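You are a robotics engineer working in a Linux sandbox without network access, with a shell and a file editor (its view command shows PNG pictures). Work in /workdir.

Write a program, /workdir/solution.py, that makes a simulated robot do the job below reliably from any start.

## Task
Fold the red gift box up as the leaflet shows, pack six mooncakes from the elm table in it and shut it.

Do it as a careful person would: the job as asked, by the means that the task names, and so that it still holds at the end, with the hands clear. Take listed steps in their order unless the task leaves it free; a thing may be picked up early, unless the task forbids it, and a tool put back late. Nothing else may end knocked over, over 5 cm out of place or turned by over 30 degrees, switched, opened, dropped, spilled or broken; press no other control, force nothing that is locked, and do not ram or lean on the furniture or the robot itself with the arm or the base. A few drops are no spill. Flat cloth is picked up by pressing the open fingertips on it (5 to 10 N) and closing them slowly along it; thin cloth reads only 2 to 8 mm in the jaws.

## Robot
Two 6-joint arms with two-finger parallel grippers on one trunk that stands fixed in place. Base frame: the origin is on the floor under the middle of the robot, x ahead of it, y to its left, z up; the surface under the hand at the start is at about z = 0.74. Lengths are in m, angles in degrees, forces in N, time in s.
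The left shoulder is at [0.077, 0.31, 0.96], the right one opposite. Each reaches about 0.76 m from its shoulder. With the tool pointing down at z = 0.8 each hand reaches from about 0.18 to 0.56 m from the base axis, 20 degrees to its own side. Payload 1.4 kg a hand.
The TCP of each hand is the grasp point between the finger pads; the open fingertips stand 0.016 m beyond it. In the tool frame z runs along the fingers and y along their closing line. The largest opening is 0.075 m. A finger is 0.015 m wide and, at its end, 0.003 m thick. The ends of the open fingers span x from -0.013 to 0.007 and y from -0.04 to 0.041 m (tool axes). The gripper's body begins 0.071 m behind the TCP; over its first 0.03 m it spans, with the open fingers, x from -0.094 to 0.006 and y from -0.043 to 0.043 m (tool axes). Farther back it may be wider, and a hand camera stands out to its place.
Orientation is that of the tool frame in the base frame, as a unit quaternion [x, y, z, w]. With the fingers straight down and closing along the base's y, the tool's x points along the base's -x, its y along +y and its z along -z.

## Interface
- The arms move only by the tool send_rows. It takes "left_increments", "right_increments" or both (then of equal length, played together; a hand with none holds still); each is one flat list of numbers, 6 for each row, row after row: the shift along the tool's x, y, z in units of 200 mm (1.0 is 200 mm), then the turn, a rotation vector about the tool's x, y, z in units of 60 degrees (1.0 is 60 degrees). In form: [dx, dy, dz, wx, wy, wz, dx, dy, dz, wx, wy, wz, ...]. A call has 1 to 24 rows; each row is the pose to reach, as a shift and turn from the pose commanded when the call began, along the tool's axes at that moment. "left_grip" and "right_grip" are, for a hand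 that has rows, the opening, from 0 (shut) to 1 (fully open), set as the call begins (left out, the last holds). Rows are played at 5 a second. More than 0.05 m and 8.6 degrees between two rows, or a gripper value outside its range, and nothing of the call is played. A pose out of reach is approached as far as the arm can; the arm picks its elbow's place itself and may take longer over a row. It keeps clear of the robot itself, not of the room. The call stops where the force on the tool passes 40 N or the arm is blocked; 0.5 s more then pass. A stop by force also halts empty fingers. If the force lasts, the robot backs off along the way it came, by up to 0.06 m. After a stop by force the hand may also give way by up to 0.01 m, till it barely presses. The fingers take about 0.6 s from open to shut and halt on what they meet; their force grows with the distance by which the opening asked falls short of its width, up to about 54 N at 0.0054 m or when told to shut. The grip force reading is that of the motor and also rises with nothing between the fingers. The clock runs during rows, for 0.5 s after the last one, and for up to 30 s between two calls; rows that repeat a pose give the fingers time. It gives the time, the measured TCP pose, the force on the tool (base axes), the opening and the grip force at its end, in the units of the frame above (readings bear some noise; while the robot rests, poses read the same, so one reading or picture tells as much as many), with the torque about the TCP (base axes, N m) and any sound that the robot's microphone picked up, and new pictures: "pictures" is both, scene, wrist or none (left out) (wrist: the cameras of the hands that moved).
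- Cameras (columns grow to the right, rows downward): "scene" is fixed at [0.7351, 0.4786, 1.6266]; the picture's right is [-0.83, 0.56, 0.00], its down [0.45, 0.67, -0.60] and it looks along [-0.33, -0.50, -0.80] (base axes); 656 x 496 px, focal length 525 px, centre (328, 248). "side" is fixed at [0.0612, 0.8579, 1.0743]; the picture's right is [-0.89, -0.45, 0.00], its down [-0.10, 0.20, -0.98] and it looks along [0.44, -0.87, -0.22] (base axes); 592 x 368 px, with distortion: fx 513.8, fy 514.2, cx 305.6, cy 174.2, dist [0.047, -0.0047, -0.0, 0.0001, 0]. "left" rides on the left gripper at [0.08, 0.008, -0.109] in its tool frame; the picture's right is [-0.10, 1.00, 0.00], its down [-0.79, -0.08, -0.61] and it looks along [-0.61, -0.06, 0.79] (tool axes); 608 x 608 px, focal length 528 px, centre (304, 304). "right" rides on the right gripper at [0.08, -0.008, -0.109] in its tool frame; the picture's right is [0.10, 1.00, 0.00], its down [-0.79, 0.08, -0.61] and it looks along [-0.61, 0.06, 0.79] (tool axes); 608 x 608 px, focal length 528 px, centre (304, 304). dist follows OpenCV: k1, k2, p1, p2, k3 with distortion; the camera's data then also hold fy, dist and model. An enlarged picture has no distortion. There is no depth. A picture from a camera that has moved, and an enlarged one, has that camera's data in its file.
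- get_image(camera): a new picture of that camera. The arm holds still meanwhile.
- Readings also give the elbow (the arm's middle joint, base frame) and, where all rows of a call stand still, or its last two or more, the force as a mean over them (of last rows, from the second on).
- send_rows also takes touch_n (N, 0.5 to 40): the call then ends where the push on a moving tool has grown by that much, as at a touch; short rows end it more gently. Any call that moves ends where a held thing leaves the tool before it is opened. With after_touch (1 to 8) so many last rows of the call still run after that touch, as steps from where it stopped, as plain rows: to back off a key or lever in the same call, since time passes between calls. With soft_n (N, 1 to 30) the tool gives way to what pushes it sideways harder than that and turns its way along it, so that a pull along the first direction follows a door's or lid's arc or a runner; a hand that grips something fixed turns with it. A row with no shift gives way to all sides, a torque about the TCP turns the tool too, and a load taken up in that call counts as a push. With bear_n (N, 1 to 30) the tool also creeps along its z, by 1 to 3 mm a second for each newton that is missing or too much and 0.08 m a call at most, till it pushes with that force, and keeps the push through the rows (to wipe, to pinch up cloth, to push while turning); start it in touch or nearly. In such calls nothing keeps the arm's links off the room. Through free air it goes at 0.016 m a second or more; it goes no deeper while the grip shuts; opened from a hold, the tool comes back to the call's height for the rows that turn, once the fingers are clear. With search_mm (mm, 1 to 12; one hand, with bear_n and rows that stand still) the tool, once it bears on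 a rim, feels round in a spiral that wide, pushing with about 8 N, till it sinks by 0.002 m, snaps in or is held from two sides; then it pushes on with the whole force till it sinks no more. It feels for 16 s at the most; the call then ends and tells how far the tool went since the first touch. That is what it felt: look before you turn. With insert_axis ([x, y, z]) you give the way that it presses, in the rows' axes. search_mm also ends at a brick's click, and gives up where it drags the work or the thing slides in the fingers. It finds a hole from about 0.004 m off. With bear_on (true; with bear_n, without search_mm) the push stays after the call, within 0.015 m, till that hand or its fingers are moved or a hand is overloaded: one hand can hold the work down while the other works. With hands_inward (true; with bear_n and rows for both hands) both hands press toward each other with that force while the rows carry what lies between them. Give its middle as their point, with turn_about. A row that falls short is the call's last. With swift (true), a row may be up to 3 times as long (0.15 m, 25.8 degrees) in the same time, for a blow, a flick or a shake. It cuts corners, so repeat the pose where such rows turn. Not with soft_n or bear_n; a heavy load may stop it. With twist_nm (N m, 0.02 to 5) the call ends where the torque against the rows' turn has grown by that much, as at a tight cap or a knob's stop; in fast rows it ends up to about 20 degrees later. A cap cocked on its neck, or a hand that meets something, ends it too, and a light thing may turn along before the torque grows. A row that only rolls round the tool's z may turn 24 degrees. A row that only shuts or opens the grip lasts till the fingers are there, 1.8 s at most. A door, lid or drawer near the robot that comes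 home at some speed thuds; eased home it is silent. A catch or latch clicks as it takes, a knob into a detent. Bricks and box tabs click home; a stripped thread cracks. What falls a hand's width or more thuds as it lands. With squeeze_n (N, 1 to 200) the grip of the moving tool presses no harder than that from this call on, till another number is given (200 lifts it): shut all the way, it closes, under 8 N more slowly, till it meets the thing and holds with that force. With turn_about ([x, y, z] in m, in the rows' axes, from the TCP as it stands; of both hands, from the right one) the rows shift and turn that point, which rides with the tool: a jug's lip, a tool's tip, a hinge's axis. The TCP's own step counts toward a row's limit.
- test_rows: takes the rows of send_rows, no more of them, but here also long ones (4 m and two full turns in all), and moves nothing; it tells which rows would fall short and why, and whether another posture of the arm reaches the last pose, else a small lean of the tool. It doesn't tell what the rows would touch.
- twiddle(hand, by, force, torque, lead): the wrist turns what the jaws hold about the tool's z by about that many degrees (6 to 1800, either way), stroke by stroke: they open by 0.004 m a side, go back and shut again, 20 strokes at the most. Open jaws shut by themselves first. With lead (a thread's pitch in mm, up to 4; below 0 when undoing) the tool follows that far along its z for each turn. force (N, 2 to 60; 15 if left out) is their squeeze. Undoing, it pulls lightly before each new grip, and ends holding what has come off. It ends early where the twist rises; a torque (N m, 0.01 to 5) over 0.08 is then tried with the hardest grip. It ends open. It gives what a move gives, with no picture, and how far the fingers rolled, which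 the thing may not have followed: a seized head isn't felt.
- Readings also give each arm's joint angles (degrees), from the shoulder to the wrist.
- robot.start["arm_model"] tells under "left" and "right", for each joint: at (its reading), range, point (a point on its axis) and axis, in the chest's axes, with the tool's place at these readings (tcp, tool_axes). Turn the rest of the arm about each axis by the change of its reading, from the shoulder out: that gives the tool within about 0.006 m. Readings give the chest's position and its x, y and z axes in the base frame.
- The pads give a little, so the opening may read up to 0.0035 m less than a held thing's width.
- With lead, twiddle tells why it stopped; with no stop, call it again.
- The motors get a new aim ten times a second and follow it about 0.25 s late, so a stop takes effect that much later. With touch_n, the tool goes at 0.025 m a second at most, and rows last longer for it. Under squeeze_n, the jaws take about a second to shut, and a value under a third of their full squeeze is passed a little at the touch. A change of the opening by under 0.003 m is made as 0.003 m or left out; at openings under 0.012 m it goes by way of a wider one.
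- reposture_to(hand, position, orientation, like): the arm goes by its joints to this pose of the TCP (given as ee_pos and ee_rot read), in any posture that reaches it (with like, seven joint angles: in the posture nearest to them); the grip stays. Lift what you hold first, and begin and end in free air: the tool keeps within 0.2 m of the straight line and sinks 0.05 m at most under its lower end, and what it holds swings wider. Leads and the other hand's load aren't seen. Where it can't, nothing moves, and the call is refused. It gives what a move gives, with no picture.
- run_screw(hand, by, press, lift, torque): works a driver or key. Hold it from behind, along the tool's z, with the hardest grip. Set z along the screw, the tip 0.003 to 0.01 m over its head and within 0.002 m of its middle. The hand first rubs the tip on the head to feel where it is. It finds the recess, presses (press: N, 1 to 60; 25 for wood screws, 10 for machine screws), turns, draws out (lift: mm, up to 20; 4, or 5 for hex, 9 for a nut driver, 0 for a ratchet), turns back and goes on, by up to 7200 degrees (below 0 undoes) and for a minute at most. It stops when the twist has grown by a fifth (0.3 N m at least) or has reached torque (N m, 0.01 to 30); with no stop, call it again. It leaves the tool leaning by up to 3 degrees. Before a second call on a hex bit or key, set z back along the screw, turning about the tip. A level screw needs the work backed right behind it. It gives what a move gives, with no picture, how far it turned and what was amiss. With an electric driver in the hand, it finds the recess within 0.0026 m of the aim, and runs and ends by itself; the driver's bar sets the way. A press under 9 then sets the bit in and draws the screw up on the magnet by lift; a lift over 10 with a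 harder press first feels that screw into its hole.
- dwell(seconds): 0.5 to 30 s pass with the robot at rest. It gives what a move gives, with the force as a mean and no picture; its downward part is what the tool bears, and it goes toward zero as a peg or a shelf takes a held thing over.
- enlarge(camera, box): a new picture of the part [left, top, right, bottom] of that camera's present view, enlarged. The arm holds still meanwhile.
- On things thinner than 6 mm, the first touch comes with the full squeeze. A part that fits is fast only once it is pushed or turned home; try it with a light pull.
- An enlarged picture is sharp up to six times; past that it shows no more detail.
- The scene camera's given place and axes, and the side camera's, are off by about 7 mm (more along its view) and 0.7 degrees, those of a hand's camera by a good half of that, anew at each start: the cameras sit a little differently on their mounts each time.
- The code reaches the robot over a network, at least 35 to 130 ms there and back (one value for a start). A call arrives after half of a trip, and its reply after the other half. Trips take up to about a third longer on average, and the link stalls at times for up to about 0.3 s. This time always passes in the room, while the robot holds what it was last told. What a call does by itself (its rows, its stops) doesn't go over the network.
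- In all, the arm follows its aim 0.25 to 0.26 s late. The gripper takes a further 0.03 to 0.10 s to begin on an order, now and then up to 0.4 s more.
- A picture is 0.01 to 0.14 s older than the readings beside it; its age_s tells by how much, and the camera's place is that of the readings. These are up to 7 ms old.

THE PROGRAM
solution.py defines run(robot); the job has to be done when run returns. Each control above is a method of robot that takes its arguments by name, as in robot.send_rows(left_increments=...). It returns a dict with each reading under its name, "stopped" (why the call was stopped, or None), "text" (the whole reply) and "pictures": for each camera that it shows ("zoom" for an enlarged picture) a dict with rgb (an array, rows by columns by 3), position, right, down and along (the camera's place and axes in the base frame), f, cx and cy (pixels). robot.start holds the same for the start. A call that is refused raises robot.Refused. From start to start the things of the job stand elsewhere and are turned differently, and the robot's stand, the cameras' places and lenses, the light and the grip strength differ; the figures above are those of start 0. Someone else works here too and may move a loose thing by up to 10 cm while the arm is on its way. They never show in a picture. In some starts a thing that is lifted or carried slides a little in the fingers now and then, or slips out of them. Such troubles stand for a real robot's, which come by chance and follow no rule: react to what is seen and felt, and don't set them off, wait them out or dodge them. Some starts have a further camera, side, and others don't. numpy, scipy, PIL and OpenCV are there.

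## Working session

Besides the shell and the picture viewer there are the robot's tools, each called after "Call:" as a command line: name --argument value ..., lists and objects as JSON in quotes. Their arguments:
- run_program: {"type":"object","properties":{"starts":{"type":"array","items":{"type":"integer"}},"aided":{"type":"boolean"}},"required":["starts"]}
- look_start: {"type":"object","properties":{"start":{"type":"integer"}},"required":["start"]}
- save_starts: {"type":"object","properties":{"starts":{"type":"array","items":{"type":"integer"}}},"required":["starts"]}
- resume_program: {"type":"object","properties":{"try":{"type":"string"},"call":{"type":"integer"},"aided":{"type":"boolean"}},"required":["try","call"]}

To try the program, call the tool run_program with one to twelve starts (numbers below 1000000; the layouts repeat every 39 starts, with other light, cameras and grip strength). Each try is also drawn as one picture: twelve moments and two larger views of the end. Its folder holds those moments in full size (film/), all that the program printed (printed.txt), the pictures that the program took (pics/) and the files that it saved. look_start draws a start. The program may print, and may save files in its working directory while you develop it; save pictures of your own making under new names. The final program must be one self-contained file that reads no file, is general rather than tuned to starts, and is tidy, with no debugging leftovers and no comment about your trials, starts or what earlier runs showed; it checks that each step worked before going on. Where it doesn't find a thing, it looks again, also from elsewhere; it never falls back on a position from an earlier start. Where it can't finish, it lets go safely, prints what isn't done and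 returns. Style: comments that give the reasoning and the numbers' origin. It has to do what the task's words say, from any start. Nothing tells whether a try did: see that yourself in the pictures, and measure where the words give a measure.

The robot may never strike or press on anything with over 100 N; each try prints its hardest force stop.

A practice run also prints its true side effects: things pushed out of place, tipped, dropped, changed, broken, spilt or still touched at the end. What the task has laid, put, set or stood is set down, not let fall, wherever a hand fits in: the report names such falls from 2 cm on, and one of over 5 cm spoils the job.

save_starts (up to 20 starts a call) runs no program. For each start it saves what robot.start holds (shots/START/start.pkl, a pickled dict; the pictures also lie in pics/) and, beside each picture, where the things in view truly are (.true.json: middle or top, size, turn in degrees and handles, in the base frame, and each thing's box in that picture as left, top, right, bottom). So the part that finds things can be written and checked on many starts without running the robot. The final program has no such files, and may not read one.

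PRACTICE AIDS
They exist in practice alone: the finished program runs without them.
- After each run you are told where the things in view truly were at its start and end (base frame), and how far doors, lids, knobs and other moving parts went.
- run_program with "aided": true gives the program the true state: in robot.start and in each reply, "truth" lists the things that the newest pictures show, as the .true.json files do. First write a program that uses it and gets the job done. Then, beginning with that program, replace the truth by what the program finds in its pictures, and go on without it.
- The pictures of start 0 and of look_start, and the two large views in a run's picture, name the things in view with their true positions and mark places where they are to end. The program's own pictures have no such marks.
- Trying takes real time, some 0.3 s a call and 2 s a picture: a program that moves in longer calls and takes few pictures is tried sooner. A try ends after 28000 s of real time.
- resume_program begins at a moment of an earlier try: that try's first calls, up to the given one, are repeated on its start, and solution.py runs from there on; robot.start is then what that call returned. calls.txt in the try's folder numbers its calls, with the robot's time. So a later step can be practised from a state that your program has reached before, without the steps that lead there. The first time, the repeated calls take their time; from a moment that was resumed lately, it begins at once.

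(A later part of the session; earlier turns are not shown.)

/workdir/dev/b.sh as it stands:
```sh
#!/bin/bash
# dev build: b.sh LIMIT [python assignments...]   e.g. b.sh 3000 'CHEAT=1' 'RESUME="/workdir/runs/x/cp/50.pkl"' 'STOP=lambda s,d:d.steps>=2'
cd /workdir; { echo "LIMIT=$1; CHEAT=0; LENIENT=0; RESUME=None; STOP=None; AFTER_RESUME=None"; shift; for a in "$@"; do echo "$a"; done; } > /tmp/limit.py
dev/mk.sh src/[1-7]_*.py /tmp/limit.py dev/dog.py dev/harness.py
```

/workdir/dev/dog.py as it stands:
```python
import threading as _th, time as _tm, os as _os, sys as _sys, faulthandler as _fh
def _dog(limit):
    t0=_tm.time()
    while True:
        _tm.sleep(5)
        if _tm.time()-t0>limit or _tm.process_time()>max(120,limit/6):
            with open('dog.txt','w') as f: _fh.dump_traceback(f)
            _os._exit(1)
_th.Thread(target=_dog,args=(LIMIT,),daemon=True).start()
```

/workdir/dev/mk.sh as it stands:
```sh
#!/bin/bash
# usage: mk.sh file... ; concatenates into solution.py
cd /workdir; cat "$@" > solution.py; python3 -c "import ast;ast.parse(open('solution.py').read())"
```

```bash
cd /workdir; dev/b.sh 5000
```

```text
(no output)
```

Call:
run_program --starts '[125,126,127,128,129,130,131,132,133,134]' --aided true

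```text
start 125: the program ran to its end; ended at 981 s after 499 calls; force stops 0; side effects: none; picture: runs/107_start125/film.png
truly, at the start (base frame, m): red gift box middle [0.482, 0.062, 0.741], turned 169.0 degrees; mooncake middle [0.742, -0.255, 0.753], turned -6.0 degrees; red gift box inside top [0.482, 0.06, 0.743], turned 169.0 degrees; mooncake middle [0.55, -0.263, 0.753], turned -21.0 degrees; mooncake middle [0.468, -0.255, 0.753], turned -67.0 degrees; mooncake middle [0.717, 0.33, 0.753], turned -18.0 degrees; mooncake middle [0.561, 0.317, 0.753], turned -76.0 degrees; mooncake middle [0.447, 0.293, 0.753], turned -110.0 degrees; red gift box right lid wing middle [0.342, -0.102, 0.741], turned to 0.0 degrees (shut 90.0, open 0.0); red gift box right back ear middle [0.35, -0.009, 0.741], turned to 0.0 degrees (shut 90.0, open 0.0); wide green plug middle [0.422, 0.609, 0.744], turned -107.0 degrees; green lead middle [0.443, 0.495, 0.742]; red gift box lid middle [0.448, -0.119, 0.741], turned to 0.0 degrees (shut 90.0, open 0.0); red gift box back wall middle [0.464, -0.031, 0.741], turned to -0.0 degrees (shut 90.0, open 0.0); small green plug middle [0.464, 0.607, 0.744], turned 88.0 degrees; red gift box right side middle [0.367, 0.083, 0.741], turned to 0.0 degrees (shut 90.0, open 0.0)
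truly, at the end (base frame, m): red gift box middle [0.457, 0.052, 0.741], turned 170.0 degrees; mooncake middle [0.505, 0.012, 0.756], turned -121.0 degrees; red gift box inside top [0.456, 0.051, 0.743], turned 170.0 degrees; mooncake middle [0.517, 0.066, 0.756], turned 117.0 degrees; mooncake middle [0.449, 0.022, 0.756], turned -34.0 degrees; mooncake middle [0.462, 0.077, 0.756], turned -6.0 degrees; mooncake middle [0.393, 0.028, 0.756], turned -21.0 degrees; mooncake middle [0.742, -0.255, 0.753], turned -6.0 degrees; red gift box lid flap middle [0.419, -0.169, 0.847], turned to 71.6 degrees (shut 90.0, open 0.0); red gift box right lid wing middle [0.338, -0.094, 0.809], turned to 88.3 degrees (shut 90.0, open 0.0); red gift box lid middle [0.428, -0.116, 0.794], turned to 9.6 degrees (shut 90.0, open 0.0); red gift box left lid wing middle [0.52, -0.125, 0.809], turned to 89.4 degrees (shut 90.0, open 0.0); red gift box right front ear middle [0.398, 0.134, 0.763], turned to 89.5 degrees (shut 90.0, open 0.0); red gift box right back ear middle [0.372, -0.006, 0.762], turned to 86.7 degrees (shut 90.0, open 0.0); red gift box back wall middle [0.441, -0.039, 0.749], turned to 22.7 degrees (shut 90.0, open 0.0); red gift box right side middle [0.361, 0.069, 0.762], turned to 88.7 degrees (shut 90.0, open 0.0)
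truly, parts that move: red gift box right lid wing turns from 90 (shut) to 0 (open) degrees: 0 at the start, 0 to 147.7 on the way, 88.3 at the end; red gift box right back ear turns from 90 (shut) to 0 (open) degrees: 0 at the start, -18.5 to 146.4 on the way, 86.7 at the end; red gift box lid turns from 90 (shut) to 0 (open) degrees: 0 at the start, -1.2 to 25.5 on the way, 9.6 at the end; red gift box back wall turns from 90 (shut) to 0 (open) degrees: -0 at the start, -0.2 to 70 on the way, 22.7 at the end; red gift box right side turns from 90 (shut) to 0 (open) degrees: 0 at the start, 0 to 144.1 on the way, 88.7 at the end; red gift box lid flap turns from 90 (shut) to 0 (open) degrees: 0 at the start, 0 to 121.3 on the way, 71.6 at the end; red gift box right front ear turns from 90 (shut) to 0 (open) degrees: 0 at the start, -18.1 to 146.1 on the way, 89.5 at the end; red gift box inner wall turns from 90 (shut) to 0 (open) degrees: 0 at the start, -0.2 to 99.3 on the way, 95.3 at the end
RaiseSides: the left jaws don't hold what they should
RaiseSides: the left jaws don't hold what they should
RollFront: stopped in row 3 (right hand): the arm was blocked (hand on something outside); the commanded pose is now the measured one
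cake 6: no way is free
cake 6: no way is free
cake 6: no way is free
cake 6: no way is free
cake 6: no way is free
cake 6: no way is free
cake 6: no way is free
Not done: cake 6 doesn't work out.

start 126: the program ran to its end; ended at 1068 s after 559 calls; force stops 0; side effects: none; picture: runs/107_start126/film.png
truly, at the start (base frame, m): red gift box middle [0.477, 0.024, 0.741], turned 179.0 degrees; mooncake middle [0.505, -0.314, 0.753], turned -17.0 degrees; red gift box inside top [0.477, 0.022, 0.743], turned 179.0 degrees; mooncake middle [0.612, -0.326, 0.753], turned 4.0 degrees; mooncake middle [0.599, 0.31, 0.753], turned -8.0 degrees; mooncake middle [0.361, 0.268, 0.753], turned -111.0 degrees; mooncake middle [0.422, -0.319, 0.753], turned -74.0 degrees; mooncake middle [0.463, 0.266, 0.753], turned -12.0 degrees; red gift box right back ear middle [0.36, -0.069, 0.741], turned to 0.0 degrees (shut 90.0, open 0.0); red gift box right lid wing middle [0.368, -0.162, 0.741], turned to 0.0 degrees (shut 90.0, open 0.0); red gift box right side middle [0.36, 0.025, 0.741], turned to 0.0 degrees (shut 90.0, open 0.0); red gift box back wall middle [0.476, -0.071, 0.741], turned to -0.0 degrees (shut 90.0, open 0.0); red gift box lid middle [0.476, -0.16, 0.741], turned to 0.0 degrees (shut 90.0, open 0.0); red gift box right front ear middle [0.361, 0.122, 0.741], turned to 0.0 degrees (shut 90.0, open 0.0); red gift box lid flap middle [0.475, -0.245, 0.741], turned to 0.0 degrees (shut 90.0, open 0.0); red gift box front wall middle [0.478, 0.119, 0.741], turned to -0.0 degrees (shut 90.0, open 0.0)
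truly, at the end (base frame, m): red gift box middle [0.431, 0.072, 0.741], turned -174.0 degrees; mooncake middle [0.494, 0.041, 0.756], turned 47.0 degrees; red gift box inside top [0.431, 0.071, 0.743], turned -174.0 degrees; mooncake middle [0.489, 0.101, 0.756], turned 50.0 degrees; mooncake middle [0.435, 0.036, 0.756], turned -22.0 degrees; mooncake middle [0.433, 0.097, 0.756], turned 62.0 degrees; mooncake middle [0.378, 0.032, 0.756], turned -63.0 degrees; mooncake middle [0.373, 0.091, 0.756], turned 31.0 degrees; red gift box wall top middle [0.424, 0.143, 0.783], turned to 83.3 degrees (shut 90.0, open 0.0); red gift box right front ear middle [0.353, 0.136, 0.762], turned to 89.5 degrees (shut 90.0, open 0.0); red gift box front wall middle [0.424, 0.146, 0.762], turned to 89.3 degrees (shut 90.0, open 0.0); red gift box inner wall middle [0.424, 0.139, 0.763], turned to 95.6 degrees (shut 90.0, open 0.0); red gift box lid flap middle [0.425, 0.135, 0.76], turned to 83.9 degrees (shut 90.0, open 0.0); red gift box right side middle [0.335, 0.063, 0.762], turned to 89.6 degrees (shut 90.0, open 0.0); red gift box right lid wing middle [0.339, 0.058, 0.764], turned to 88.0 degrees (shut 90.0, open 0.0); red gift box lid middle [0.432, 0.065, 0.779], turned to 95.6 degrees (shut 90.0, open 0.0)
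truly, parts that move: red gift box right back ear turns from 90 (shut) to 0 (open) degrees: 0 at the start, -19.1 to 147.3 on the way, 89.3 at the end; red gift box right lid wing turns from 90 (shut) to 0 (open) degrees: 0 at the start, 0 to 148.2 on the way, 88 at the end; red gift box right side turns from 90 (shut) to 0 (open) degrees: 0 at the start, 0 to 144.4 on the way, 89.6 at the end; red gift box back wall turns from 90 (shut) to 0 (open) degrees: -0 at the start, -4.1 to 90.9 on the way, 86.8 at the end; red gift box lid turns from 90 (shut) to 0 (open) degrees: 0 at the start, -1.5 to 95.6 on the way, 95.6 at the end; red gift box right front ear turns from 90 (shut) to 0 (open) degrees: 0 at the start, -18.7 to 146.5 on the way, 89.5 at the end; red gift box lid flap turns from 90 (shut) to 0 (open) degrees: 0 at the start, 0 to 120.6 on the way, 83.9 at the end; red gift box front wall turns from 90 (shut) to 0 (open) degrees: -0 at the start, -0.1 to 91.2 on the way, 89.3 at the end

start 127: the program ran to its end; ended at 1262 s after 635 calls; force stops 0; side effects: none; picture: runs/107_start127/film.png
truly, at the start (base frame, m): red gift box middle [0.489, 0.051, 0.741], turned -173.0 degrees; mooncake middle [0.415, -0.316, 0.753], turned -65.0 degrees; red gift box inside top [0.489, 0.049, 0.743], turned -173.0 degrees; mooncake middle [0.389, 0.302, 0.753], turned -16.0 degrees; mooncake middle [0.34, 0.226, 0.753], turned -70.0 degrees; mooncake middle [0.615, 0.279, 0.753], turned 17.0 degrees; mooncake middle [0.502, -0.353, 0.753], turned -7.0 degrees; mooncake middle [0.593, -0.293, 0.753], turned -12.0 degrees; red gift box right front ear middle [0.361, 0.131, 0.741], turned to 0.0 degrees (shut 90.0, open 0.0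); red gift box wall top middle [0.474, 0.168, 0.741], turned to -0.0 degrees (shut 90.0, open 0.0); red gift box inner wall middle [0.471, 0.192, 0.741], turned to 0.0 degrees (shut 90.0, open 0.0); red gift box front wall middle [0.477, 0.145, 0.741], turned to -0.0 degrees (shut 90.0, open 0.0); red gift box right side middle [0.372, 0.036, 0.741], turned to 0.0 degrees (shut 90.0, open 0.0); red gift box right lid wing middle [0.406, -0.148, 0.741], turned to 0.0 degrees (shut 90.0, open 0.0); red gift box right back ear middle [0.385, -0.057, 0.741], turned to 0.0 degrees (shut 90.0, open 0.0); red gift box left front ear middle [0.593, 0.161, 0.741], turned to 0.0 degrees (shut 90.0, open 0.0)
truly, at the end (base frame, m): red gift box middle [0.413, 0.07, 0.741], turned 164.0 degrees; mooncake middle [0.459, 0.021, 0.756], turned -65.0 degrees; red gift box inside top [0.413, 0.068, 0.743], turned 164.0 degrees; mooncake middle [0.476, 0.079, 0.756], turned 69.0 degrees; mooncake middle [0.408, 0.035, 0.756], turned 37.0 degrees; mooncake middle [0.425, 0.101, 0.756], turned 95.0 degrees; red gift box right front ear middle [0.365, 0.158, 0.762], turned to 89.5 degrees (shut 90.0, open 0.0); red gift box right side middle [0.321, 0.097, 0.762], turned to 89.7 degrees (shut 90.0, open 0.0); red gift box right lid wing middle [0.323, 0.091, 0.764], turned to 87.5 degrees (shut 90.0, open 0.0); red gift box wall top middle [0.433, 0.138, 0.783], turned to 87.3 degrees (shut 90.0, open 0.0); red gift box front wall middle [0.434, 0.141, 0.762], turned to 89.3 degrees (shut 90.0, open 0.0); red gift box inner wall middle [0.432, 0.134, 0.763], turned to 91.7 degrees (shut 90.0, open 0.0); red gift box lid flap middle [0.431, 0.13, 0.76], turned to 83.9 degrees (shut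 90.0, open 0.0); red gift box lid middle [0.411, 0.063, 0.779], turned to 95.6 degrees (shut 90.0, open 0.0); red gift box right back ear middle [0.323, 0.022, 0.762], turned to 89.6 degrees (shut 90.0, open 0.0); green lead middle [0.393, 0.445, 0.742]
truly, parts that move: red gift box right front ear turns from 90 (shut) to 0 (open) degrees: 0 at the start, -20 to 145.7 on the way, 89.5 at the end; red gift box wall top turns from 90 (shut) to 0 (open) degrees: -0 at the start, -0.2 to 115.7 on the way, 87.3 at the end; red gift box inner wall turns from 90 (shut) to 0 (open) degrees: 0 at the start, -0.2 to 110.6 on the way, 91.7 at the end; red gift box front wall turns from 90 (shut) to 0 (open) degrees: -0 at the start, -4.7 to 91.2 on the way, 89.3 at the end; red gift box right side turns from 90 (shut) to 0 (open) degrees: 0 at the start, 0 to 144.8 on the way, 89.7 at the end; red gift box right lid wing turns from 90 (shut) to 0 (open) degrees: 0 at the start, 0 to 148 on the way, 87.5 at the end; red gift box right back ear turns from 90 (shut) to 0 (open) degrees: 0 at the start, -20.4 to 147.7 on the way, 89.6 at the end; red gift box left front ear turns from 90 (shut) to 0 (open) degrees: 0 at the start, -27.8 to 147.9 on the way, 89.5 at the end
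RaiseSides: the left jaws don't hold what they should
('back ear', -1): a pose is out of reach
('back ear', -1): a pose is out of reach
ShutLid: the box isn't where it was

start 128: the program ran to its end; ended at 988 s after 493 calls; force stops 0; side effects: none; picture: runs/107_start128/film.png
truly, at the start (base frame, m): red gift box middle [0.477, 0.005, 0.741], turned 157.0 degrees; mooncake middle [0.526, 0.257, 0.753], turned -71.0 degrees; red gift box inside top [0.476, 0.003, 0.743], turned 157.0 degrees; mooncake middle [0.704, 0.161, 0.753], turned -6.0 degrees; mooncake middle [0.438, 0.255, 0.753], turned -97.0 degrees; mooncake middle [0.536, -0.367, 0.753], turned 29.0 degrees; mooncake middle [0.402, -0.356, 0.753], turned -95.0 degrees; mooncake middle [0.576, -0.259, 0.753], turned -6.0 degrees; wide green plug middle [0.422, 0.509, 0.744], turned -107.0 degrees; small green plug middle [0.464, 0.507, 0.744], turned 88.0 degrees; red gift box right lid wing middle [0.304, -0.124, 0.741], turned to 0.0 degrees (shut 90.0, open 0.0); green lead middle [0.443, 0.395, 0.742]; wide yellow plug middle [0.502, 0.509, 0.744], turned -21.0 degrees; red gift box lid flap middle [0.37, -0.242, 0.741], turned to 0.0 degrees (shut 90.0, open 0.0); red gift box lid middle [0.404, -0.164, 0.741], turned to -0.0 degrees (shut 90.0, open 0.0); small yellow plug middle [0.544, 0.507, 0.744], turned 83.0 degrees
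truly, at the end (base frame, m): red gift box middle [0.429, 0.091, 0.741], turned -173.0 degrees; mooncake middle [0.488, 0.064, 0.756], turned -85.0 degrees; red gift box inside top [0.429, 0.09, 0.743], turned -173.0 degrees; mooncake middle [0.485, 0.124, 0.756], turned 160.0 degrees; mooncake middle [0.435, 0.063, 0.756], turned 75.0 degrees; mooncake middle [0.425, 0.112, 0.756], turned 40.0 degrees; mooncake middle [0.379, 0.054, 0.756], turned 43.0 degrees; mooncake middle [0.371, 0.106, 0.756], turned -93.0 degrees; red gift box wall top middle [0.42, 0.162, 0.783], turned to 82.9 degrees (shut 90.0, open 0.0); red gift box right front ear middle [0.349, 0.153, 0.762], turned to 89.5 degrees (shut 90.0, open 0.0); red gift box front wall middle [0.419, 0.165, 0.762], turned to 89.3 degrees (shut 90.0, open 0.0); red gift box inner wall middle [0.42, 0.158, 0.763], turned to 96.0 degrees (shut 90.0, open 0.0); red gift box lid flap middle [0.421, 0.154, 0.765], turned to 85.7 degrees (shut 90.0, open 0.0); red gift box right lid wing middle [0.338, 0.075, 0.766], turned to 88.2 degrees (shut 90.0, open 0.0); red gift box right side middle [0.333, 0.079, 0.762], turned to 89.6 degrees (shut 90.0, open 0.0); red gift box lid middle [0.43, 0.084, 0.782], turned to 93.7 degrees (shut 90.0, open 0.0)
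truly, parts that move: red gift box right lid wing turns from 90 (shut) to 0 (open) degrees: 0 at the start, 0 to 147.8 on the way, 88.2 at the end; red gift box lid flap turns from 90 (shut) to 0 (open) degrees: 0 at the start, 0 to 120 on the way, 85.7 at the end; red gift box lid turns from 90 (shut) to 0 (open) degrees: -0 at the start, -1.3 to 93.7 on the way, 93.7 at the end; red gift box right back ear turns from 90 (shut) to 0 (open) degrees: 0 at the start, -21.5 to 145.7 on the way, 89.1 at the end; red gift box back wall turns from 90 (shut) to 0 (open) degrees: -0 at the start, -7 to 91 on the way, 85.7 at the end; red gift box left lid wing turns from 90 (shut) to 0 (open) degrees: 0 at the start, -0.6 to 148.6 on the way, 88.7 at the end; red gift box right front ear turns from 90 (shut) to 0 (open) degrees: 0 at the start, -21 to 146 on the way, 89.5 at the end; red gift box wall top turns from 90 (shut) to 0 (open) degrees: -0 at the start, -0 to 114 on the way, 82.9 at the end

start 129: the program ran to its end; ended at 992 s after 503 calls; force stops 0; side effects: none; picture: runs/107_start129/film.png
truly, at the start (base frame, m): red gift box middle [0.515, 0.106, 0.741], turned 152.0 degrees; mooncake middle [0.483, 0.341, 0.753], turned -86.0 degrees; red gift box inside top [0.514, 0.104, 0.743], turned 152.0 degrees; mooncake middle [0.75, -0.204, 0.753], turned 56.0 degrees; mooncake middle [0.445, -0.264, 0.753], turned -95.0 degrees; mooncake middle [0.589, 0.342, 0.753], turned -48.0 degrees; mooncake middle [0.553, -0.258, 0.753], turned 5.0 degrees; mooncake middle [0.675, 0.338, 0.753], turned -13.0 degrees; red gift box right lid wing middle [0.331, -0.008, 0.741], turned to 0.0 degrees (shut 90.0, open 0.0); red gift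 box lid flap middle [0.387, -0.131, 0.741], turned to 0.0 degrees (shut 90.0, open 0.0); wide green plug middle [0.472, 0.609, 0.744], turned -107.0 degrees; red gift box lid middle [0.427, -0.057, 0.741], turned to -0.0 degrees (shut 90.0, open 0.0); green lead middle [0.493, 0.495, 0.742]; red gift box right back ear middle [0.367, 0.078, 0.741], turned to 0.0 degrees (shut 90.0, open 0.0); small green plug middle [0.514, 0.607, 0.744], turned 88.0 degrees; red gift box back wall middle [0.47, 0.022, 0.741], turned to -0.0 degrees (shut 90.0, open 0.0)
truly, at the end (base frame, m): red gift box middle [0.462, 0.128, 0.741], turned 172.0 degrees; mooncake middle [0.518, 0.086, 0.756], turned -94.0 degrees; red gift box inside top [0.461, 0.126, 0.743], turned 172.0 degrees; mooncake middle [0.525, 0.141, 0.756], turned 33.0 degrees; mooncake middle [0.455, 0.093, 0.756], turned -146.0 degrees; mooncake middle [0.466, 0.15, 0.756], turned 80.0 degrees; mooncake middle [0.399, 0.1, 0.756], turned 25.0 degrees; mooncake middle [0.78, -0.19, 0.753], turned 71.0 degrees; red gift box lid flap middle [0.428, -0.097, 0.844], turned to 72.5 degrees (shut 90.0, open 0.0); red gift box right lid wing middle [0.346, -0.023, 0.808], turned to 88.4 degrees (shut 90.0, open 0.0); red gift box lid middle [0.437, -0.042, 0.793], turned to 7.0 degrees (shut 90.0, open 0.0); red gift box left lid wing middle [0.528, -0.05, 0.808], turned to 89.7 degrees (shut 90.0, open 0.0); red gift box right front ear middle [0.401, 0.208, 0.763], turned to 89.5 degrees (shut 90.0, open 0.0); red gift box right side middle [0.366, 0.142, 0.762], turned to 88.7 degrees (shut 90.0, open 0.0); red gift box wall top middle [0.472, 0.198, 0.783], turned to 82.5 degrees (shut 90.0, open 0.0); red gift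 box right back ear middle [0.378, 0.068, 0.762], turned to 87.6 degrees (shut 90.0, open 0.0)
truly, parts that move: red gift box right lid wing turns from 90 (shut) to 0 (open) degrees: 0 at the start, 0 to 147.9 on the way, 88.4 at the end; red gift box lid flap turns from 90 (shut) to 0 (open) degrees: 0 at the start, 0 to 122.9 on the way, 72.5 at the end; red gift box lid turns from 90 (shut) to 0 (open) degrees: -0 at the start, -1.5 to 9.7 on the way, 7 at the end; red gift box right back ear turns from 90 (shut) to 0 (open) degrees: 0 at the start, -19.6 to 148.2 on the way, 87.6 at the end; red gift box back wall turns from 90 (shut) to 0 (open) degrees: -0 at the start, -1 to 72.6 on the way, 23.7 at the end; red gift box left lid wing turns from 90 (shut) to 0 (open) degrees: 0 at the start, 0 to 149.9 on the way, 89.7 at the end; red gift box right front ear turns from 90 (shut) to 0 (open) degrees: 0 at the start, -19.2 to 145.4 on the way, 89.5 at the end; red gift box right side turns from 90 (shut) to 0 (open) degrees: 0 at the start, 0 to 144.5 on the way, 88.7 at the end
RaiseSides: the left jaws don't hold what they should
cake 6: the right jaws don't hold what they should
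cake 6: the right jaws don't hold what they should
cake 6: no way is free
cake 6: no way is free
cake 6: no way is free
cake 6: no way is free
cake 6: no way is free
Not done: cake 6 doesn't work out.

start 130: the program ran to its end; ended at 1128 s after 571 calls; force stops 0; side effects: none; picture: runs/107_start130/film.png
truly, at the start (base frame, m): red gift box middle [0.387, 0.036, 0.741], turned 153.0 degrees; mooncake middle [0.437, -0.297, 0.753], turned -40.0 degrees; red gift box inside top [0.386, 0.035, 0.743], turned 153.0 degrees; mooncake middle [0.35, -0.314, 0.753], turned -53.0 degrees; mooncake middle [0.346, 0.26, 0.753], turned -115.0 degrees; mooncake middle [0.484, -0.183, 0.753], turned 34.0 degrees; mooncake middle [0.54, 0.268, 0.753], turned 12.0 degrees; mooncake middle [0.457, 0.3, 0.753], turned -28.0 degrees; wide green plug middle [0.322, 0.559, 0.744], turned -107.0 degrees; small green plug middle [0.364, 0.557, 0.744], turned 88.0 degrees; red gift box left lid wing middle [0.4, -0.179, 0.741], turned to 0.0 degrees (shut 90.0, open 0.0); red gift box lid middle [0.305, -0.129, 0.741], turned to -0.0 degrees (shut 90.0, open 0.0); wide yellow plug middle [0.402, 0.559, 0.744], turned -21.0 degrees; green lead middle [0.343, 0.445, 0.742]; red gift box lid flap middle [0.267, -0.205, 0.741], turned to 0.0 degrees (shut 90.0, open 0.0); red gift box left back ear middle [0.45, -0.1, 0.741], turned to 0.0 degrees (shut 90.0, open 0.0)
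truly, at the end (base frame, m): red gift box middle [0.442, 0.128, 0.741], turned 169.0 degrees; mooncake middle [0.45, 0.162, 0.756], turned 11.0 degrees; red gift box inside top [0.442, 0.126, 0.743], turned 169.0 degrees; mooncake middle [0.494, 0.08, 0.756], turned -22.0 degrees; mooncake middle [0.505, 0.148, 0.756], turned -175.0 degrees; mooncake middle [0.437, 0.092, 0.756], turned 153.0 degrees; mooncake middle [0.379, 0.107, 0.756], turned 51.0 degrees; mooncake middle [0.39, 0.17, 0.756], turned 35.0 degrees; red gift box right front ear middle [0.385, 0.21, 0.762], turned to 89.5 degrees (shut 90.0, open 0.0); green lead middle [0.343, 0.445, 0.742]; red gift box wall top middle [0.455, 0.197, 0.783], turned to 88.0 degrees (shut 90.0, open 0.0); yellow lead middle [0.423, 0.445, 0.742]; red gift box lid flap middle [0.434, 0.082, 0.917], turned to 28.2 degrees (shut 90.0, open 0.0); red gift box front wall middle [0.456, 0.201, 0.762], turned to 89.3 degrees (shut 90.0, open 0.0); red gift box inner wall middle [0.455, 0.194, 0.763], turned to 91.0 degrees (shut 90.0, open 0.0); red gift box right lid wing middle [0.34, 0.083, 0.838], turned to 87.6 degrees (shut 90.0, open 0.0)
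truly, parts that move: red gift box left lid wing turns from 90 (shut) to 0 (open) degrees: 0 at the start, 0 to 149.3 on the way, 87.6 at the end; red gift box lid turns from 90 (shut) to 0 (open) degrees: -0 at the start, -1.5 to 92.3 on the way, 55.3 at the end; red gift box lid flap turns from 90 (shut) to 0 (open) degrees: 0 at the start, -0.4 to 119.1 on the way, 28.2 at the end; red gift box left back ear turns from 90 (shut) to 0 (open) degrees: 0 at the start, -27.8 to 148.1 on the way, 88.3 at the end; red gift box right front ear turns from 90 (shut) to 0 (open) degrees: 0 at the start, -20.6 to 146.6 on the way, 89.5 at the end; red gift box back wall turns from 90 (shut) to 0 (open) degrees: -0 at the start, -0.1 to 90.8 on the way, 76.2 at the end; red gift box right lid wing turns from 90 (shut) to 0 (open) degrees: 0 at the start, 0 to 148.4 on the way, 87.6 at the end; red gift box right side turns from 90 (shut) to 0 (open) degrees: 0 at the start, 0 to 145.1 on the way, 89 at the end
cake 6: what was held has left the jaws
ShutLid: the box isn't where it was
ShutLid: the box isn't where it was
flap: no way is free
flap: no way is free
flap: no way is free
flap: no way is free
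flap: no way is free
flap: no way is free
Not done: flap doesn't work out.

start 131: the program ran to its end; ended at 1275 s after 649 calls; force stops 0; side effects: none; picture: runs/107_start131/film.png
truly, at the start (base frame, m): red gift box middle [0.503, 0.068, 0.742], turned 170.0 degrees; mooncake middle [0.571, -0.279, 0.753], turned 38.0 degrees; red gift box inside top [0.503, 0.067, 0.743], turned 170.0 degrees; mooncake middle [0.431, -0.335, 0.753], turned -5.0 degrees; mooncake middle [0.604, 0.269, 0.753], turned 3.0 degrees; mooncake middle [0.354, -0.298, 0.753], turned -41.0 degrees; mooncake middle [0.406, 0.282, 0.753], turned -58.0 degrees; mooncake middle [0.505, 0.305, 0.753], turned -48.0 degrees; red gift box right lid wing middle [0.366, -0.098, 0.741], turned to 0.0 degrees (shut 90.0, open 0.0); red gift box right side middle [0.387, 0.088, 0.742], turned to 0.0 degrees (shut 90.0, open 0.0); red gift box lid flap middle [0.458, -0.197, 0.741], turned to 0.0 degrees (shut 90.0, open 0.0); red gift box right front ear middle [0.404, 0.183, 0.741], turned to 0.0 degrees (shut 90.0, open 0.0); red gift box lid middle [0.472, -0.113, 0.741], turned to 0.0 degrees (shut 90.0, open 0.0); red gift box right back ear middle [0.372, -0.005, 0.742], turned to 0.0 degrees (shut 90.0, open 0.0); red gift box back wall middle [0.487, -0.025, 0.742], turned to -0.0 degrees (shut 90.0, open 0.0); red gift box front wall middle [0.519, 0.162, 0.742], turned to 0.0 degrees (shut 90.0, open 0.0)
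truly, at the end (base frame, m): red gift box middle [0.424, 0.091, 0.741], turned 177.0 degrees; mooncake middle [0.487, 0.044, 0.756], turned -31.0 degrees; red gift box inside top [0.424, 0.09, 0.743], turned 177.0 degrees; mooncake middle [0.481, 0.107, 0.756], turned -127.0 degrees; mooncake middle [0.424, 0.05, 0.756], turned 46.0 degrees; mooncake middle [0.425, 0.108, 0.756], turned 81.0 degrees; mooncake middle [0.363, 0.052, 0.756], turned 99.0 degrees; mooncake middle [0.366, 0.11, 0.756], turned 63.0 degrees; red gift box wall top middle [0.427, 0.162, 0.783], turned to 81.4 degrees (shut 90.0, open 0.0); red gift box right front ear middle [0.356, 0.166, 0.762], turned to 89.5 degrees (shut 90.0, open 0.0); red gift box front wall middle [0.428, 0.166, 0.762], turned to 89.3 degrees (shut 90.0, open 0.0); red gift box inner wall middle [0.427, 0.159, 0.763], turned to 97.5 degrees (shut 90.0, open 0.0); red gift box lid flap middle [0.427, 0.154, 0.763], turned to 85.1 degrees (shut 90.0, open 0.0); red gift box right side middle [0.327, 0.096, 0.762], turned to 89.6 degrees (shut 90.0, open 0.0); red gift box right lid wing middle [0.331, 0.091, 0.765], turned to 88.1 degrees (shut 90.0, open 0.0); red gift box lid middle [0.424, 0.084, 0.781], turned to 94.4 degrees (shut 90.0, open 0.0)
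truly, parts that move: red gift box right lid wing turns from 90 (shut) to 0 (open) degrees: 0 at the start, 0 to 148.2 on the way, 88.1 at the end; red gift box right side turns from 90 (shut) to 0 (open) degrees: 0 at the start, 0 to 144.6 on the way, 89.6 at the end; red gift box lid flap turns from 90 (shut) to 0 (open) degrees: 0 at the start, 0 to 120.6 on the way, 85.1 at the end; red gift box right front ear turns from 90 (shut) to 0 (open) degrees: 0 at the start, -19.3 to 145.3 on the way, 89.5 at the end; red gift box lid turns from 90 (shut) to 0 (open) degrees: 0 at the start, -1.4 to 94.4 on the way, 94.4 at the end; red gift box right back ear turns from 90 (shut) to 0 (open) degrees: 0 at the start, -19.7 to 146.6 on the way, 89.1 at the end; red gift box back wall turns from 90 (shut) to 0 (open) degrees: -0 at the start, -0.3 to 90.8 on the way, 85.8 at the end; red gift box front wall turns from 90 (shut) to 0 (open) degrees: 0 at the start, -0.6 to 91.1 on the way, 89.3 at the end

start 132: the program ran to its end; ended at 1050 s after 535 calls; force stops 0; side effects: none; picture: runs/107_start132/film.png
truly, at the start (base frame, m): red gift box middle [0.428, -0.104, 0.741], turned 146.0 degrees; mooncake middle [0.549, -0.405, 0.753], turned -3.0 degrees; red gift box inside top [0.427, -0.105, 0.743], turned 146.0 degrees; mooncake middle [0.561, 0.12, 0.753], turned 3.0 degrees; mooncake middle [0.344, 0.158, 0.753], turned -73.0 degrees; mooncake middle [0.478, 0.172, 0.753], turned -51.0 degrees; mooncake middle [0.52, -0.331, 0.753], turned -2.0 degrees; mooncake middle [0.426, -0.438, 0.753], turned -82.0 degrees; wide green plug middle [0.372, 0.459, 0.744], turned -107.0 degrees; small green plug middle [0.414, 0.457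, 0.744], turned 88.0 degrees; wide yellow plug middle [0.452, 0.459, 0.744], turned -21.0 degrees; green lead middle [0.393, 0.345, 0.742]; small yellow plug middle [0.494, 0.457, 0.744], turned 83.0 degrees; pocket torch middle [0.568, 0.464, 0.804], turned -90.0 degrees; red gift box lid middle [0.325, -0.257, 0.741], turned to -0.0 degrees (shut 90.0, open 0.0); yellow lead middle [0.473, 0.345, 0.742]
truly, at the end (base frame, m): red gift box middle [0.416, 0.037, 0.741], turned 170.0 degrees; mooncake middle [0.466, -0.019, 0.756], turned -141.0 degrees; red gift box inside top [0.416, 0.036, 0.743], turned 170.0 degrees; mooncake middle [0.472, 0.027, 0.756], turned 89.0 degrees; mooncake middle [0.417, -0.013, 0.756], turned 1.0 degrees; mooncake middle [0.414, 0.036, 0.756], turned 76.0 degrees; mooncake middle [0.354, 0.011, 0.756], turned 41.0 degrees; mooncake middle [0.366, 0.079, 0.756], turned 51.0 degrees; red gift box right front ear middle [0.359, 0.12, 0.762], turned to 89.5 degrees (shut 90.0, open 0.0); green lead middle [0.393, 0.345, 0.742]; red gift box wall top middle [0.429, 0.107, 0.783], turned to 87.0 degrees (shut 90.0, open 0.0); red gift box right side middle [0.321, 0.055, 0.762], turned to 89.6 degrees (shut 90.0, open 0.0); red gift box right lid wing middle [0.324, 0.049, 0.764], turned to 87.6 degrees (shut 90.0, open 0.0); red gift box front wall middle [0.429, 0.11, 0.762], turned to 89.3 degrees (shut 90.0, open 0.0); red gift box inner wall middle [0.428, 0.103, 0.763], turned to 92.0 degrees (shut 90.0, open 0.0); red gift box lid flap middle [0.427, 0.099, 0.76], turned to 83.8 degrees (shut 90.0, open 0.0)
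truly, parts that move: red gift box lid turns from 90 (shut) to 0 (open) degrees: -0 at the start, -1.6 to 95.7 on the way, 95.6 at the end; red gift box lid flap turns from 90 (shut) to 0 (open) degrees: 0 at the start, 0 to 118.5 on the way, 83.8 at the end; red gift box back wall turns from 90 (shut) to 0 (open) degrees: -0 at the start, -9.4 to 90.8 on the way, 87 at the end; red gift box right lid wing turns from 90 (shut) to 0 (open) degrees: 0 at the start, 0 to 148 on the way, 87.6 at the end; red gift box left lid wing turns from 90 (shut) to 0 (open) degrees: 0 at the start, 0 to 149.2 on the way, 87.7 at the end; red gift box right back ear turns from 90 (shut) to 0 (open) degrees: 0 at the start, -22 to 146.7 on the way, 89.3 at the end; red gift box left back ear turns from 90 (shut) to 0 (open) degrees: 0 at the start, -27.5 to 146.7 on the way, 89.3 at the end; red gift box right front ear turns from 90 (shut) to 0 (open) degrees: 0 at the start, -21.6 to 147.6 on the way, 89.5 at the end
cake 1: the left jaws don't hold what they should
ShutLid: the box isn't where it was

start 133: the program ran to its end; ended at 1484 s after 771 calls; force stops 0; side effects: none; picture: runs/107_start133/film.png
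truly, at the start (base frame, m): red gift box middle [0.449, 0.01, 0.741], turned -178.0 degrees; mooncake middle [0.597, -0.35, 0.753], turned 14.0 degrees; red gift box inside top [0.449, 0.008, 0.743], turned -178.0 degrees; mooncake middle [0.338, 0.263, 0.753], turned -91.0 degrees; mooncake middle [0.365, -0.337, 0.753], turned -57.0 degrees; mooncake middle [0.44, 0.312, 0.753], turned -58.0 degrees; mooncake middle [0.471, -0.345, 0.753], turned -37.0 degrees; mooncake middle [0.465, 0.223, 0.753], turned 0.0 degrees; red gift box right lid wing middle [0.348, -0.181, 0.741], turned to 0.0 degrees (shut 90.0, open 0.0); red gift box right front ear middle [0.328, 0.102, 0.741], turned to 0.0 degrees (shut 90.0, open 0.0); red gift box right back ear middle [0.335, -0.088, 0.741], turned to 0.0 degrees (shut 90.0, open 0.0); red gift box inner wall middle [0.443, 0.152, 0.741], turned to 0.0 degrees (shut 90.0, open 0.0); red gift box wall top middle [0.444, 0.129, 0.741], turned to -0.0 degrees (shut 90.0, open 0.0); red gift box lid middle [0.456, -0.174, 0.741], turned to 0.0 degrees (shut 90.0, open 0.0); red gift box front wall middle [0.445, 0.105, 0.741], turned to -0.0 degrees (shut 90.0, open 0.0); red gift box back wall middle [0.452, -0.085, 0.741], turned to -0.0 degrees (shut 90.0, open 0.0)
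truly, at the end (base frame, m): red gift box middle [0.422, 0.057, 0.741], turned 170.0 degrees; mooncake middle [0.476, 0.01, 0.756], turned -89.0 degrees; red gift box inside top [0.421, 0.055, 0.743], turned 170.0 degrees; mooncake middle [0.482, 0.068, 0.756], turned 165.0 degrees; mooncake middle [0.423, 0.018, 0.756], turned -1.0 degrees; mooncake middle [0.425, 0.078, 0.756], turned 57.0 degrees; mooncake middle [0.372, 0.091, 0.756], turned -8.0 degrees; red gift box right front ear middle [0.364, 0.138, 0.762], turned to 89.5 degrees (shut 90.0, open 0.0); red gift box right side middle [0.326, 0.073, 0.762], turned to 89.6 degrees (shut 90.0, open 0.0); red gift box wall top middle [0.434, 0.127, 0.783], turned to 79.3 degrees (shut 90.0, open 0.0); red gift box right lid wing middle [0.33, 0.067, 0.764], turned to 88.2 degrees (shut 90.0, open 0.0); red gift box front wall middle [0.434, 0.13, 0.762], turned to 89.4 degrees (shut 90.0, open 0.0); red gift box inner wall middle [0.433, 0.123, 0.764], turned to 99.5 degrees (shut 90.0, open 0.0); red gift box lid flap middle [0.432, 0.118, 0.76], turned to 83.9 degrees (shut 90.0, open 0.0); red gift box lid middle [0.421, 0.05, 0.779], turned to 95.6 degrees (shut 90.0, open 0.0); green lead middle [0.393, 0.445, 0.742]
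truly, parts that move: red gift box right lid wing turns from 90 (shut) to 0 (open) degrees: 0 at the start, 0 to 148.2 on the way, 88.2 at the end; red gift box right front ear turns from 90 (shut) to 0 (open) degrees: 0 at the start, -20.4 to 146.7 on the way, 89.5 at the end; red gift box right back ear turns from 90 (shut) to 0 (open) degrees: 0 at the start, -20.9 to 146.5 on the way, 89.3 at the end; red gift box inner wall turns from 90 (shut) to 0 (open) degrees: 0 at the start, 0 to 111 on the way, 99.5 at the end; red gift box wall top turns from 90 (shut) to 0 (open) degrees: -0 at the start, -0.2 to 115.4 on the way, 79.3 at the end; red gift box lid turns from 90 (shut) to 0 (open) degrees: 0 at the start, -1.7 to 95.6 on the way, 95.6 at the end; red gift box front wall turns from 90 (shut) to 0 (open) degrees: -0 at the start, -2.7 to 91.4 on the way, 89.4 at the end; red gift box back wall turns from 90 (shut) to 0 (open) degrees: -0 at the start, -7.3 to 90.7 on the way, 87 at the end
RollFront: the tabs haven't clicked
RollFront: the tabs haven't clicked
RollFront: the tabs haven't clicked

start 134: the program ran to its end; ended at 1067 s after 561 calls; force stops 0; side effects: none; picture: runs/107_start134/film.png
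truly, at the start (base frame, m): red gift box middle [0.432, 0.096, 0.741], turned -177.0 degrees; mooncake middle [0.487, 0.358, 0.753], turned -25.0 degrees; red gift box inside top [0.432, 0.095, 0.743], turned -177.0 degrees; mooncake middle [0.601, 0.34, 0.753], turned -12.0 degrees; mooncake middle [0.4, 0.337, 0.753], turned -90.0 degrees; mooncake middle [0.405, -0.287, 0.753], turned -83.0 degrees; mooncake middle [0.66, -0.165, 0.753], turned 48.0 degrees; mooncake middle [0.473, -0.298, 0.753], turned 1.0 degrees; red gift box right lid wing middle [0.334, -0.096, 0.741], turned to 0.0 degrees (shut 90.0, open 0.0); red gift box right back ear middle [0.32, -0.003, 0.741], turned to 0.0 degrees (shut 90.0, open 0.0); wide green plug middle [0.372, 0.609, 0.744], turned -107.0 degrees; green lead middle [0.393, 0.495, 0.742]; small green plug middle [0.414, 0.607, 0.744], turned 88.0 degrees; red gift box lid middle [0.441, -0.088, 0.741], turned to 0.0 degrees (shut 90.0, open 0.0); red gift box back wall middle [0.437, 0.002, 0.741], turned to -0.0 degrees (shut 90.0, open 0.0); wide yellow plug middle [0.452, 0.609, 0.744], turned -21.0 degrees
truly, at the end (base frame, m): red gift box middle [0.425, 0.066, 0.741], turned 158.0 degrees; mooncake middle [0.466, 0.013, 0.756], turned -69.0 degrees; red gift box inside top [0.424, 0.064, 0.743], turned 158.0 degrees; mooncake middle [0.49, 0.064, 0.756], turned -175.0 degrees; mooncake middle [0.418, 0.031, 0.756], turned 152.0 degrees; mooncake middle [0.435, 0.087, 0.756], turned 32.0 degrees; mooncake middle [0.363, 0.058, 0.756], turned -37.0 degrees; red gift box right front ear middle [0.387, 0.159, 0.762], turned to 89.5 degrees (shut 90.0, open 0.0); red gift box right side middle [0.336, 0.103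, 0.762], turned to 89.6 degrees (shut 90.0, open 0.0); red gift box right lid wing middle [0.338, 0.097, 0.764], turned to 88.0 degrees (shut 90.0, open 0.0); red gift box back wall middle [0.396, -0.003, 0.762], turned to 87.1 degrees (shut 90.0, open 0.0); red gift box wall top middle [0.452, 0.132, 0.783], turned to 82.6 degrees (shut 90.0, open 0.0); red gift box left back ear middle [0.465, -0.028, 0.762], turned to 89.3 degrees (shut 90.0, open 0.0); red gift box right back ear middle [0.33, 0.028, 0.762], turned to 89.3 degrees (shut 90.0, open 0.0); red gift box front wall middle [0.453, 0.135, 0.762], turned to 89.3 degrees (shut 90.0, open 0.0); red gift box inner wall middle [0.451, 0.128, 0.763], turned to 96.3 degrees (shut 90.0, open 0.0)
truly, parts that move: red gift box right lid wing turns from 90 (shut) to 0 (open) degrees: 0 at the start, 0 to 147.8 on the way, 88 at the end; red gift box right back ear turns from 90 (shut) to 0 (open) degrees: 0 at the start, -20.9 to 146.9 on the way, 89.3 at the end; red gift box lid turns from 90 (shut) to 0 (open) degrees: 0 at the start, -1.6 to 95.6 on the way, 95.6 at the end; red gift box back wall turns from 90 (shut) to 0 (open) degrees: -0 at the start, -5.7 to 91.4 on the way, 87.1 at the end; red gift box right front ear turns from 90 (shut) to 0 (open) degrees: 0 at the start, -20.4 to 145.7 on the way, 89.5 at the end; red gift box inner wall turns from 90 (shut) to 0 (open) degrees: 0 at the start, 0 to 110.7 on the way, 96.3 at the end; red gift box wall top turns from 90 (shut) to 0 (open) degrees: -0 at the start, -0.2 to 114.7 on the way, 82.6 at the end; red gift box lid flap turns from 90 (shut) to 0 (open) degrees: 0 at the start, 0 to 119.1 on the way, 83.9 at the end
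RaiseSides: the left jaws don't hold what they should
RollFront: stopped in row 3 (right hand): the arm was blocked; the commanded pose is now the measured one
```

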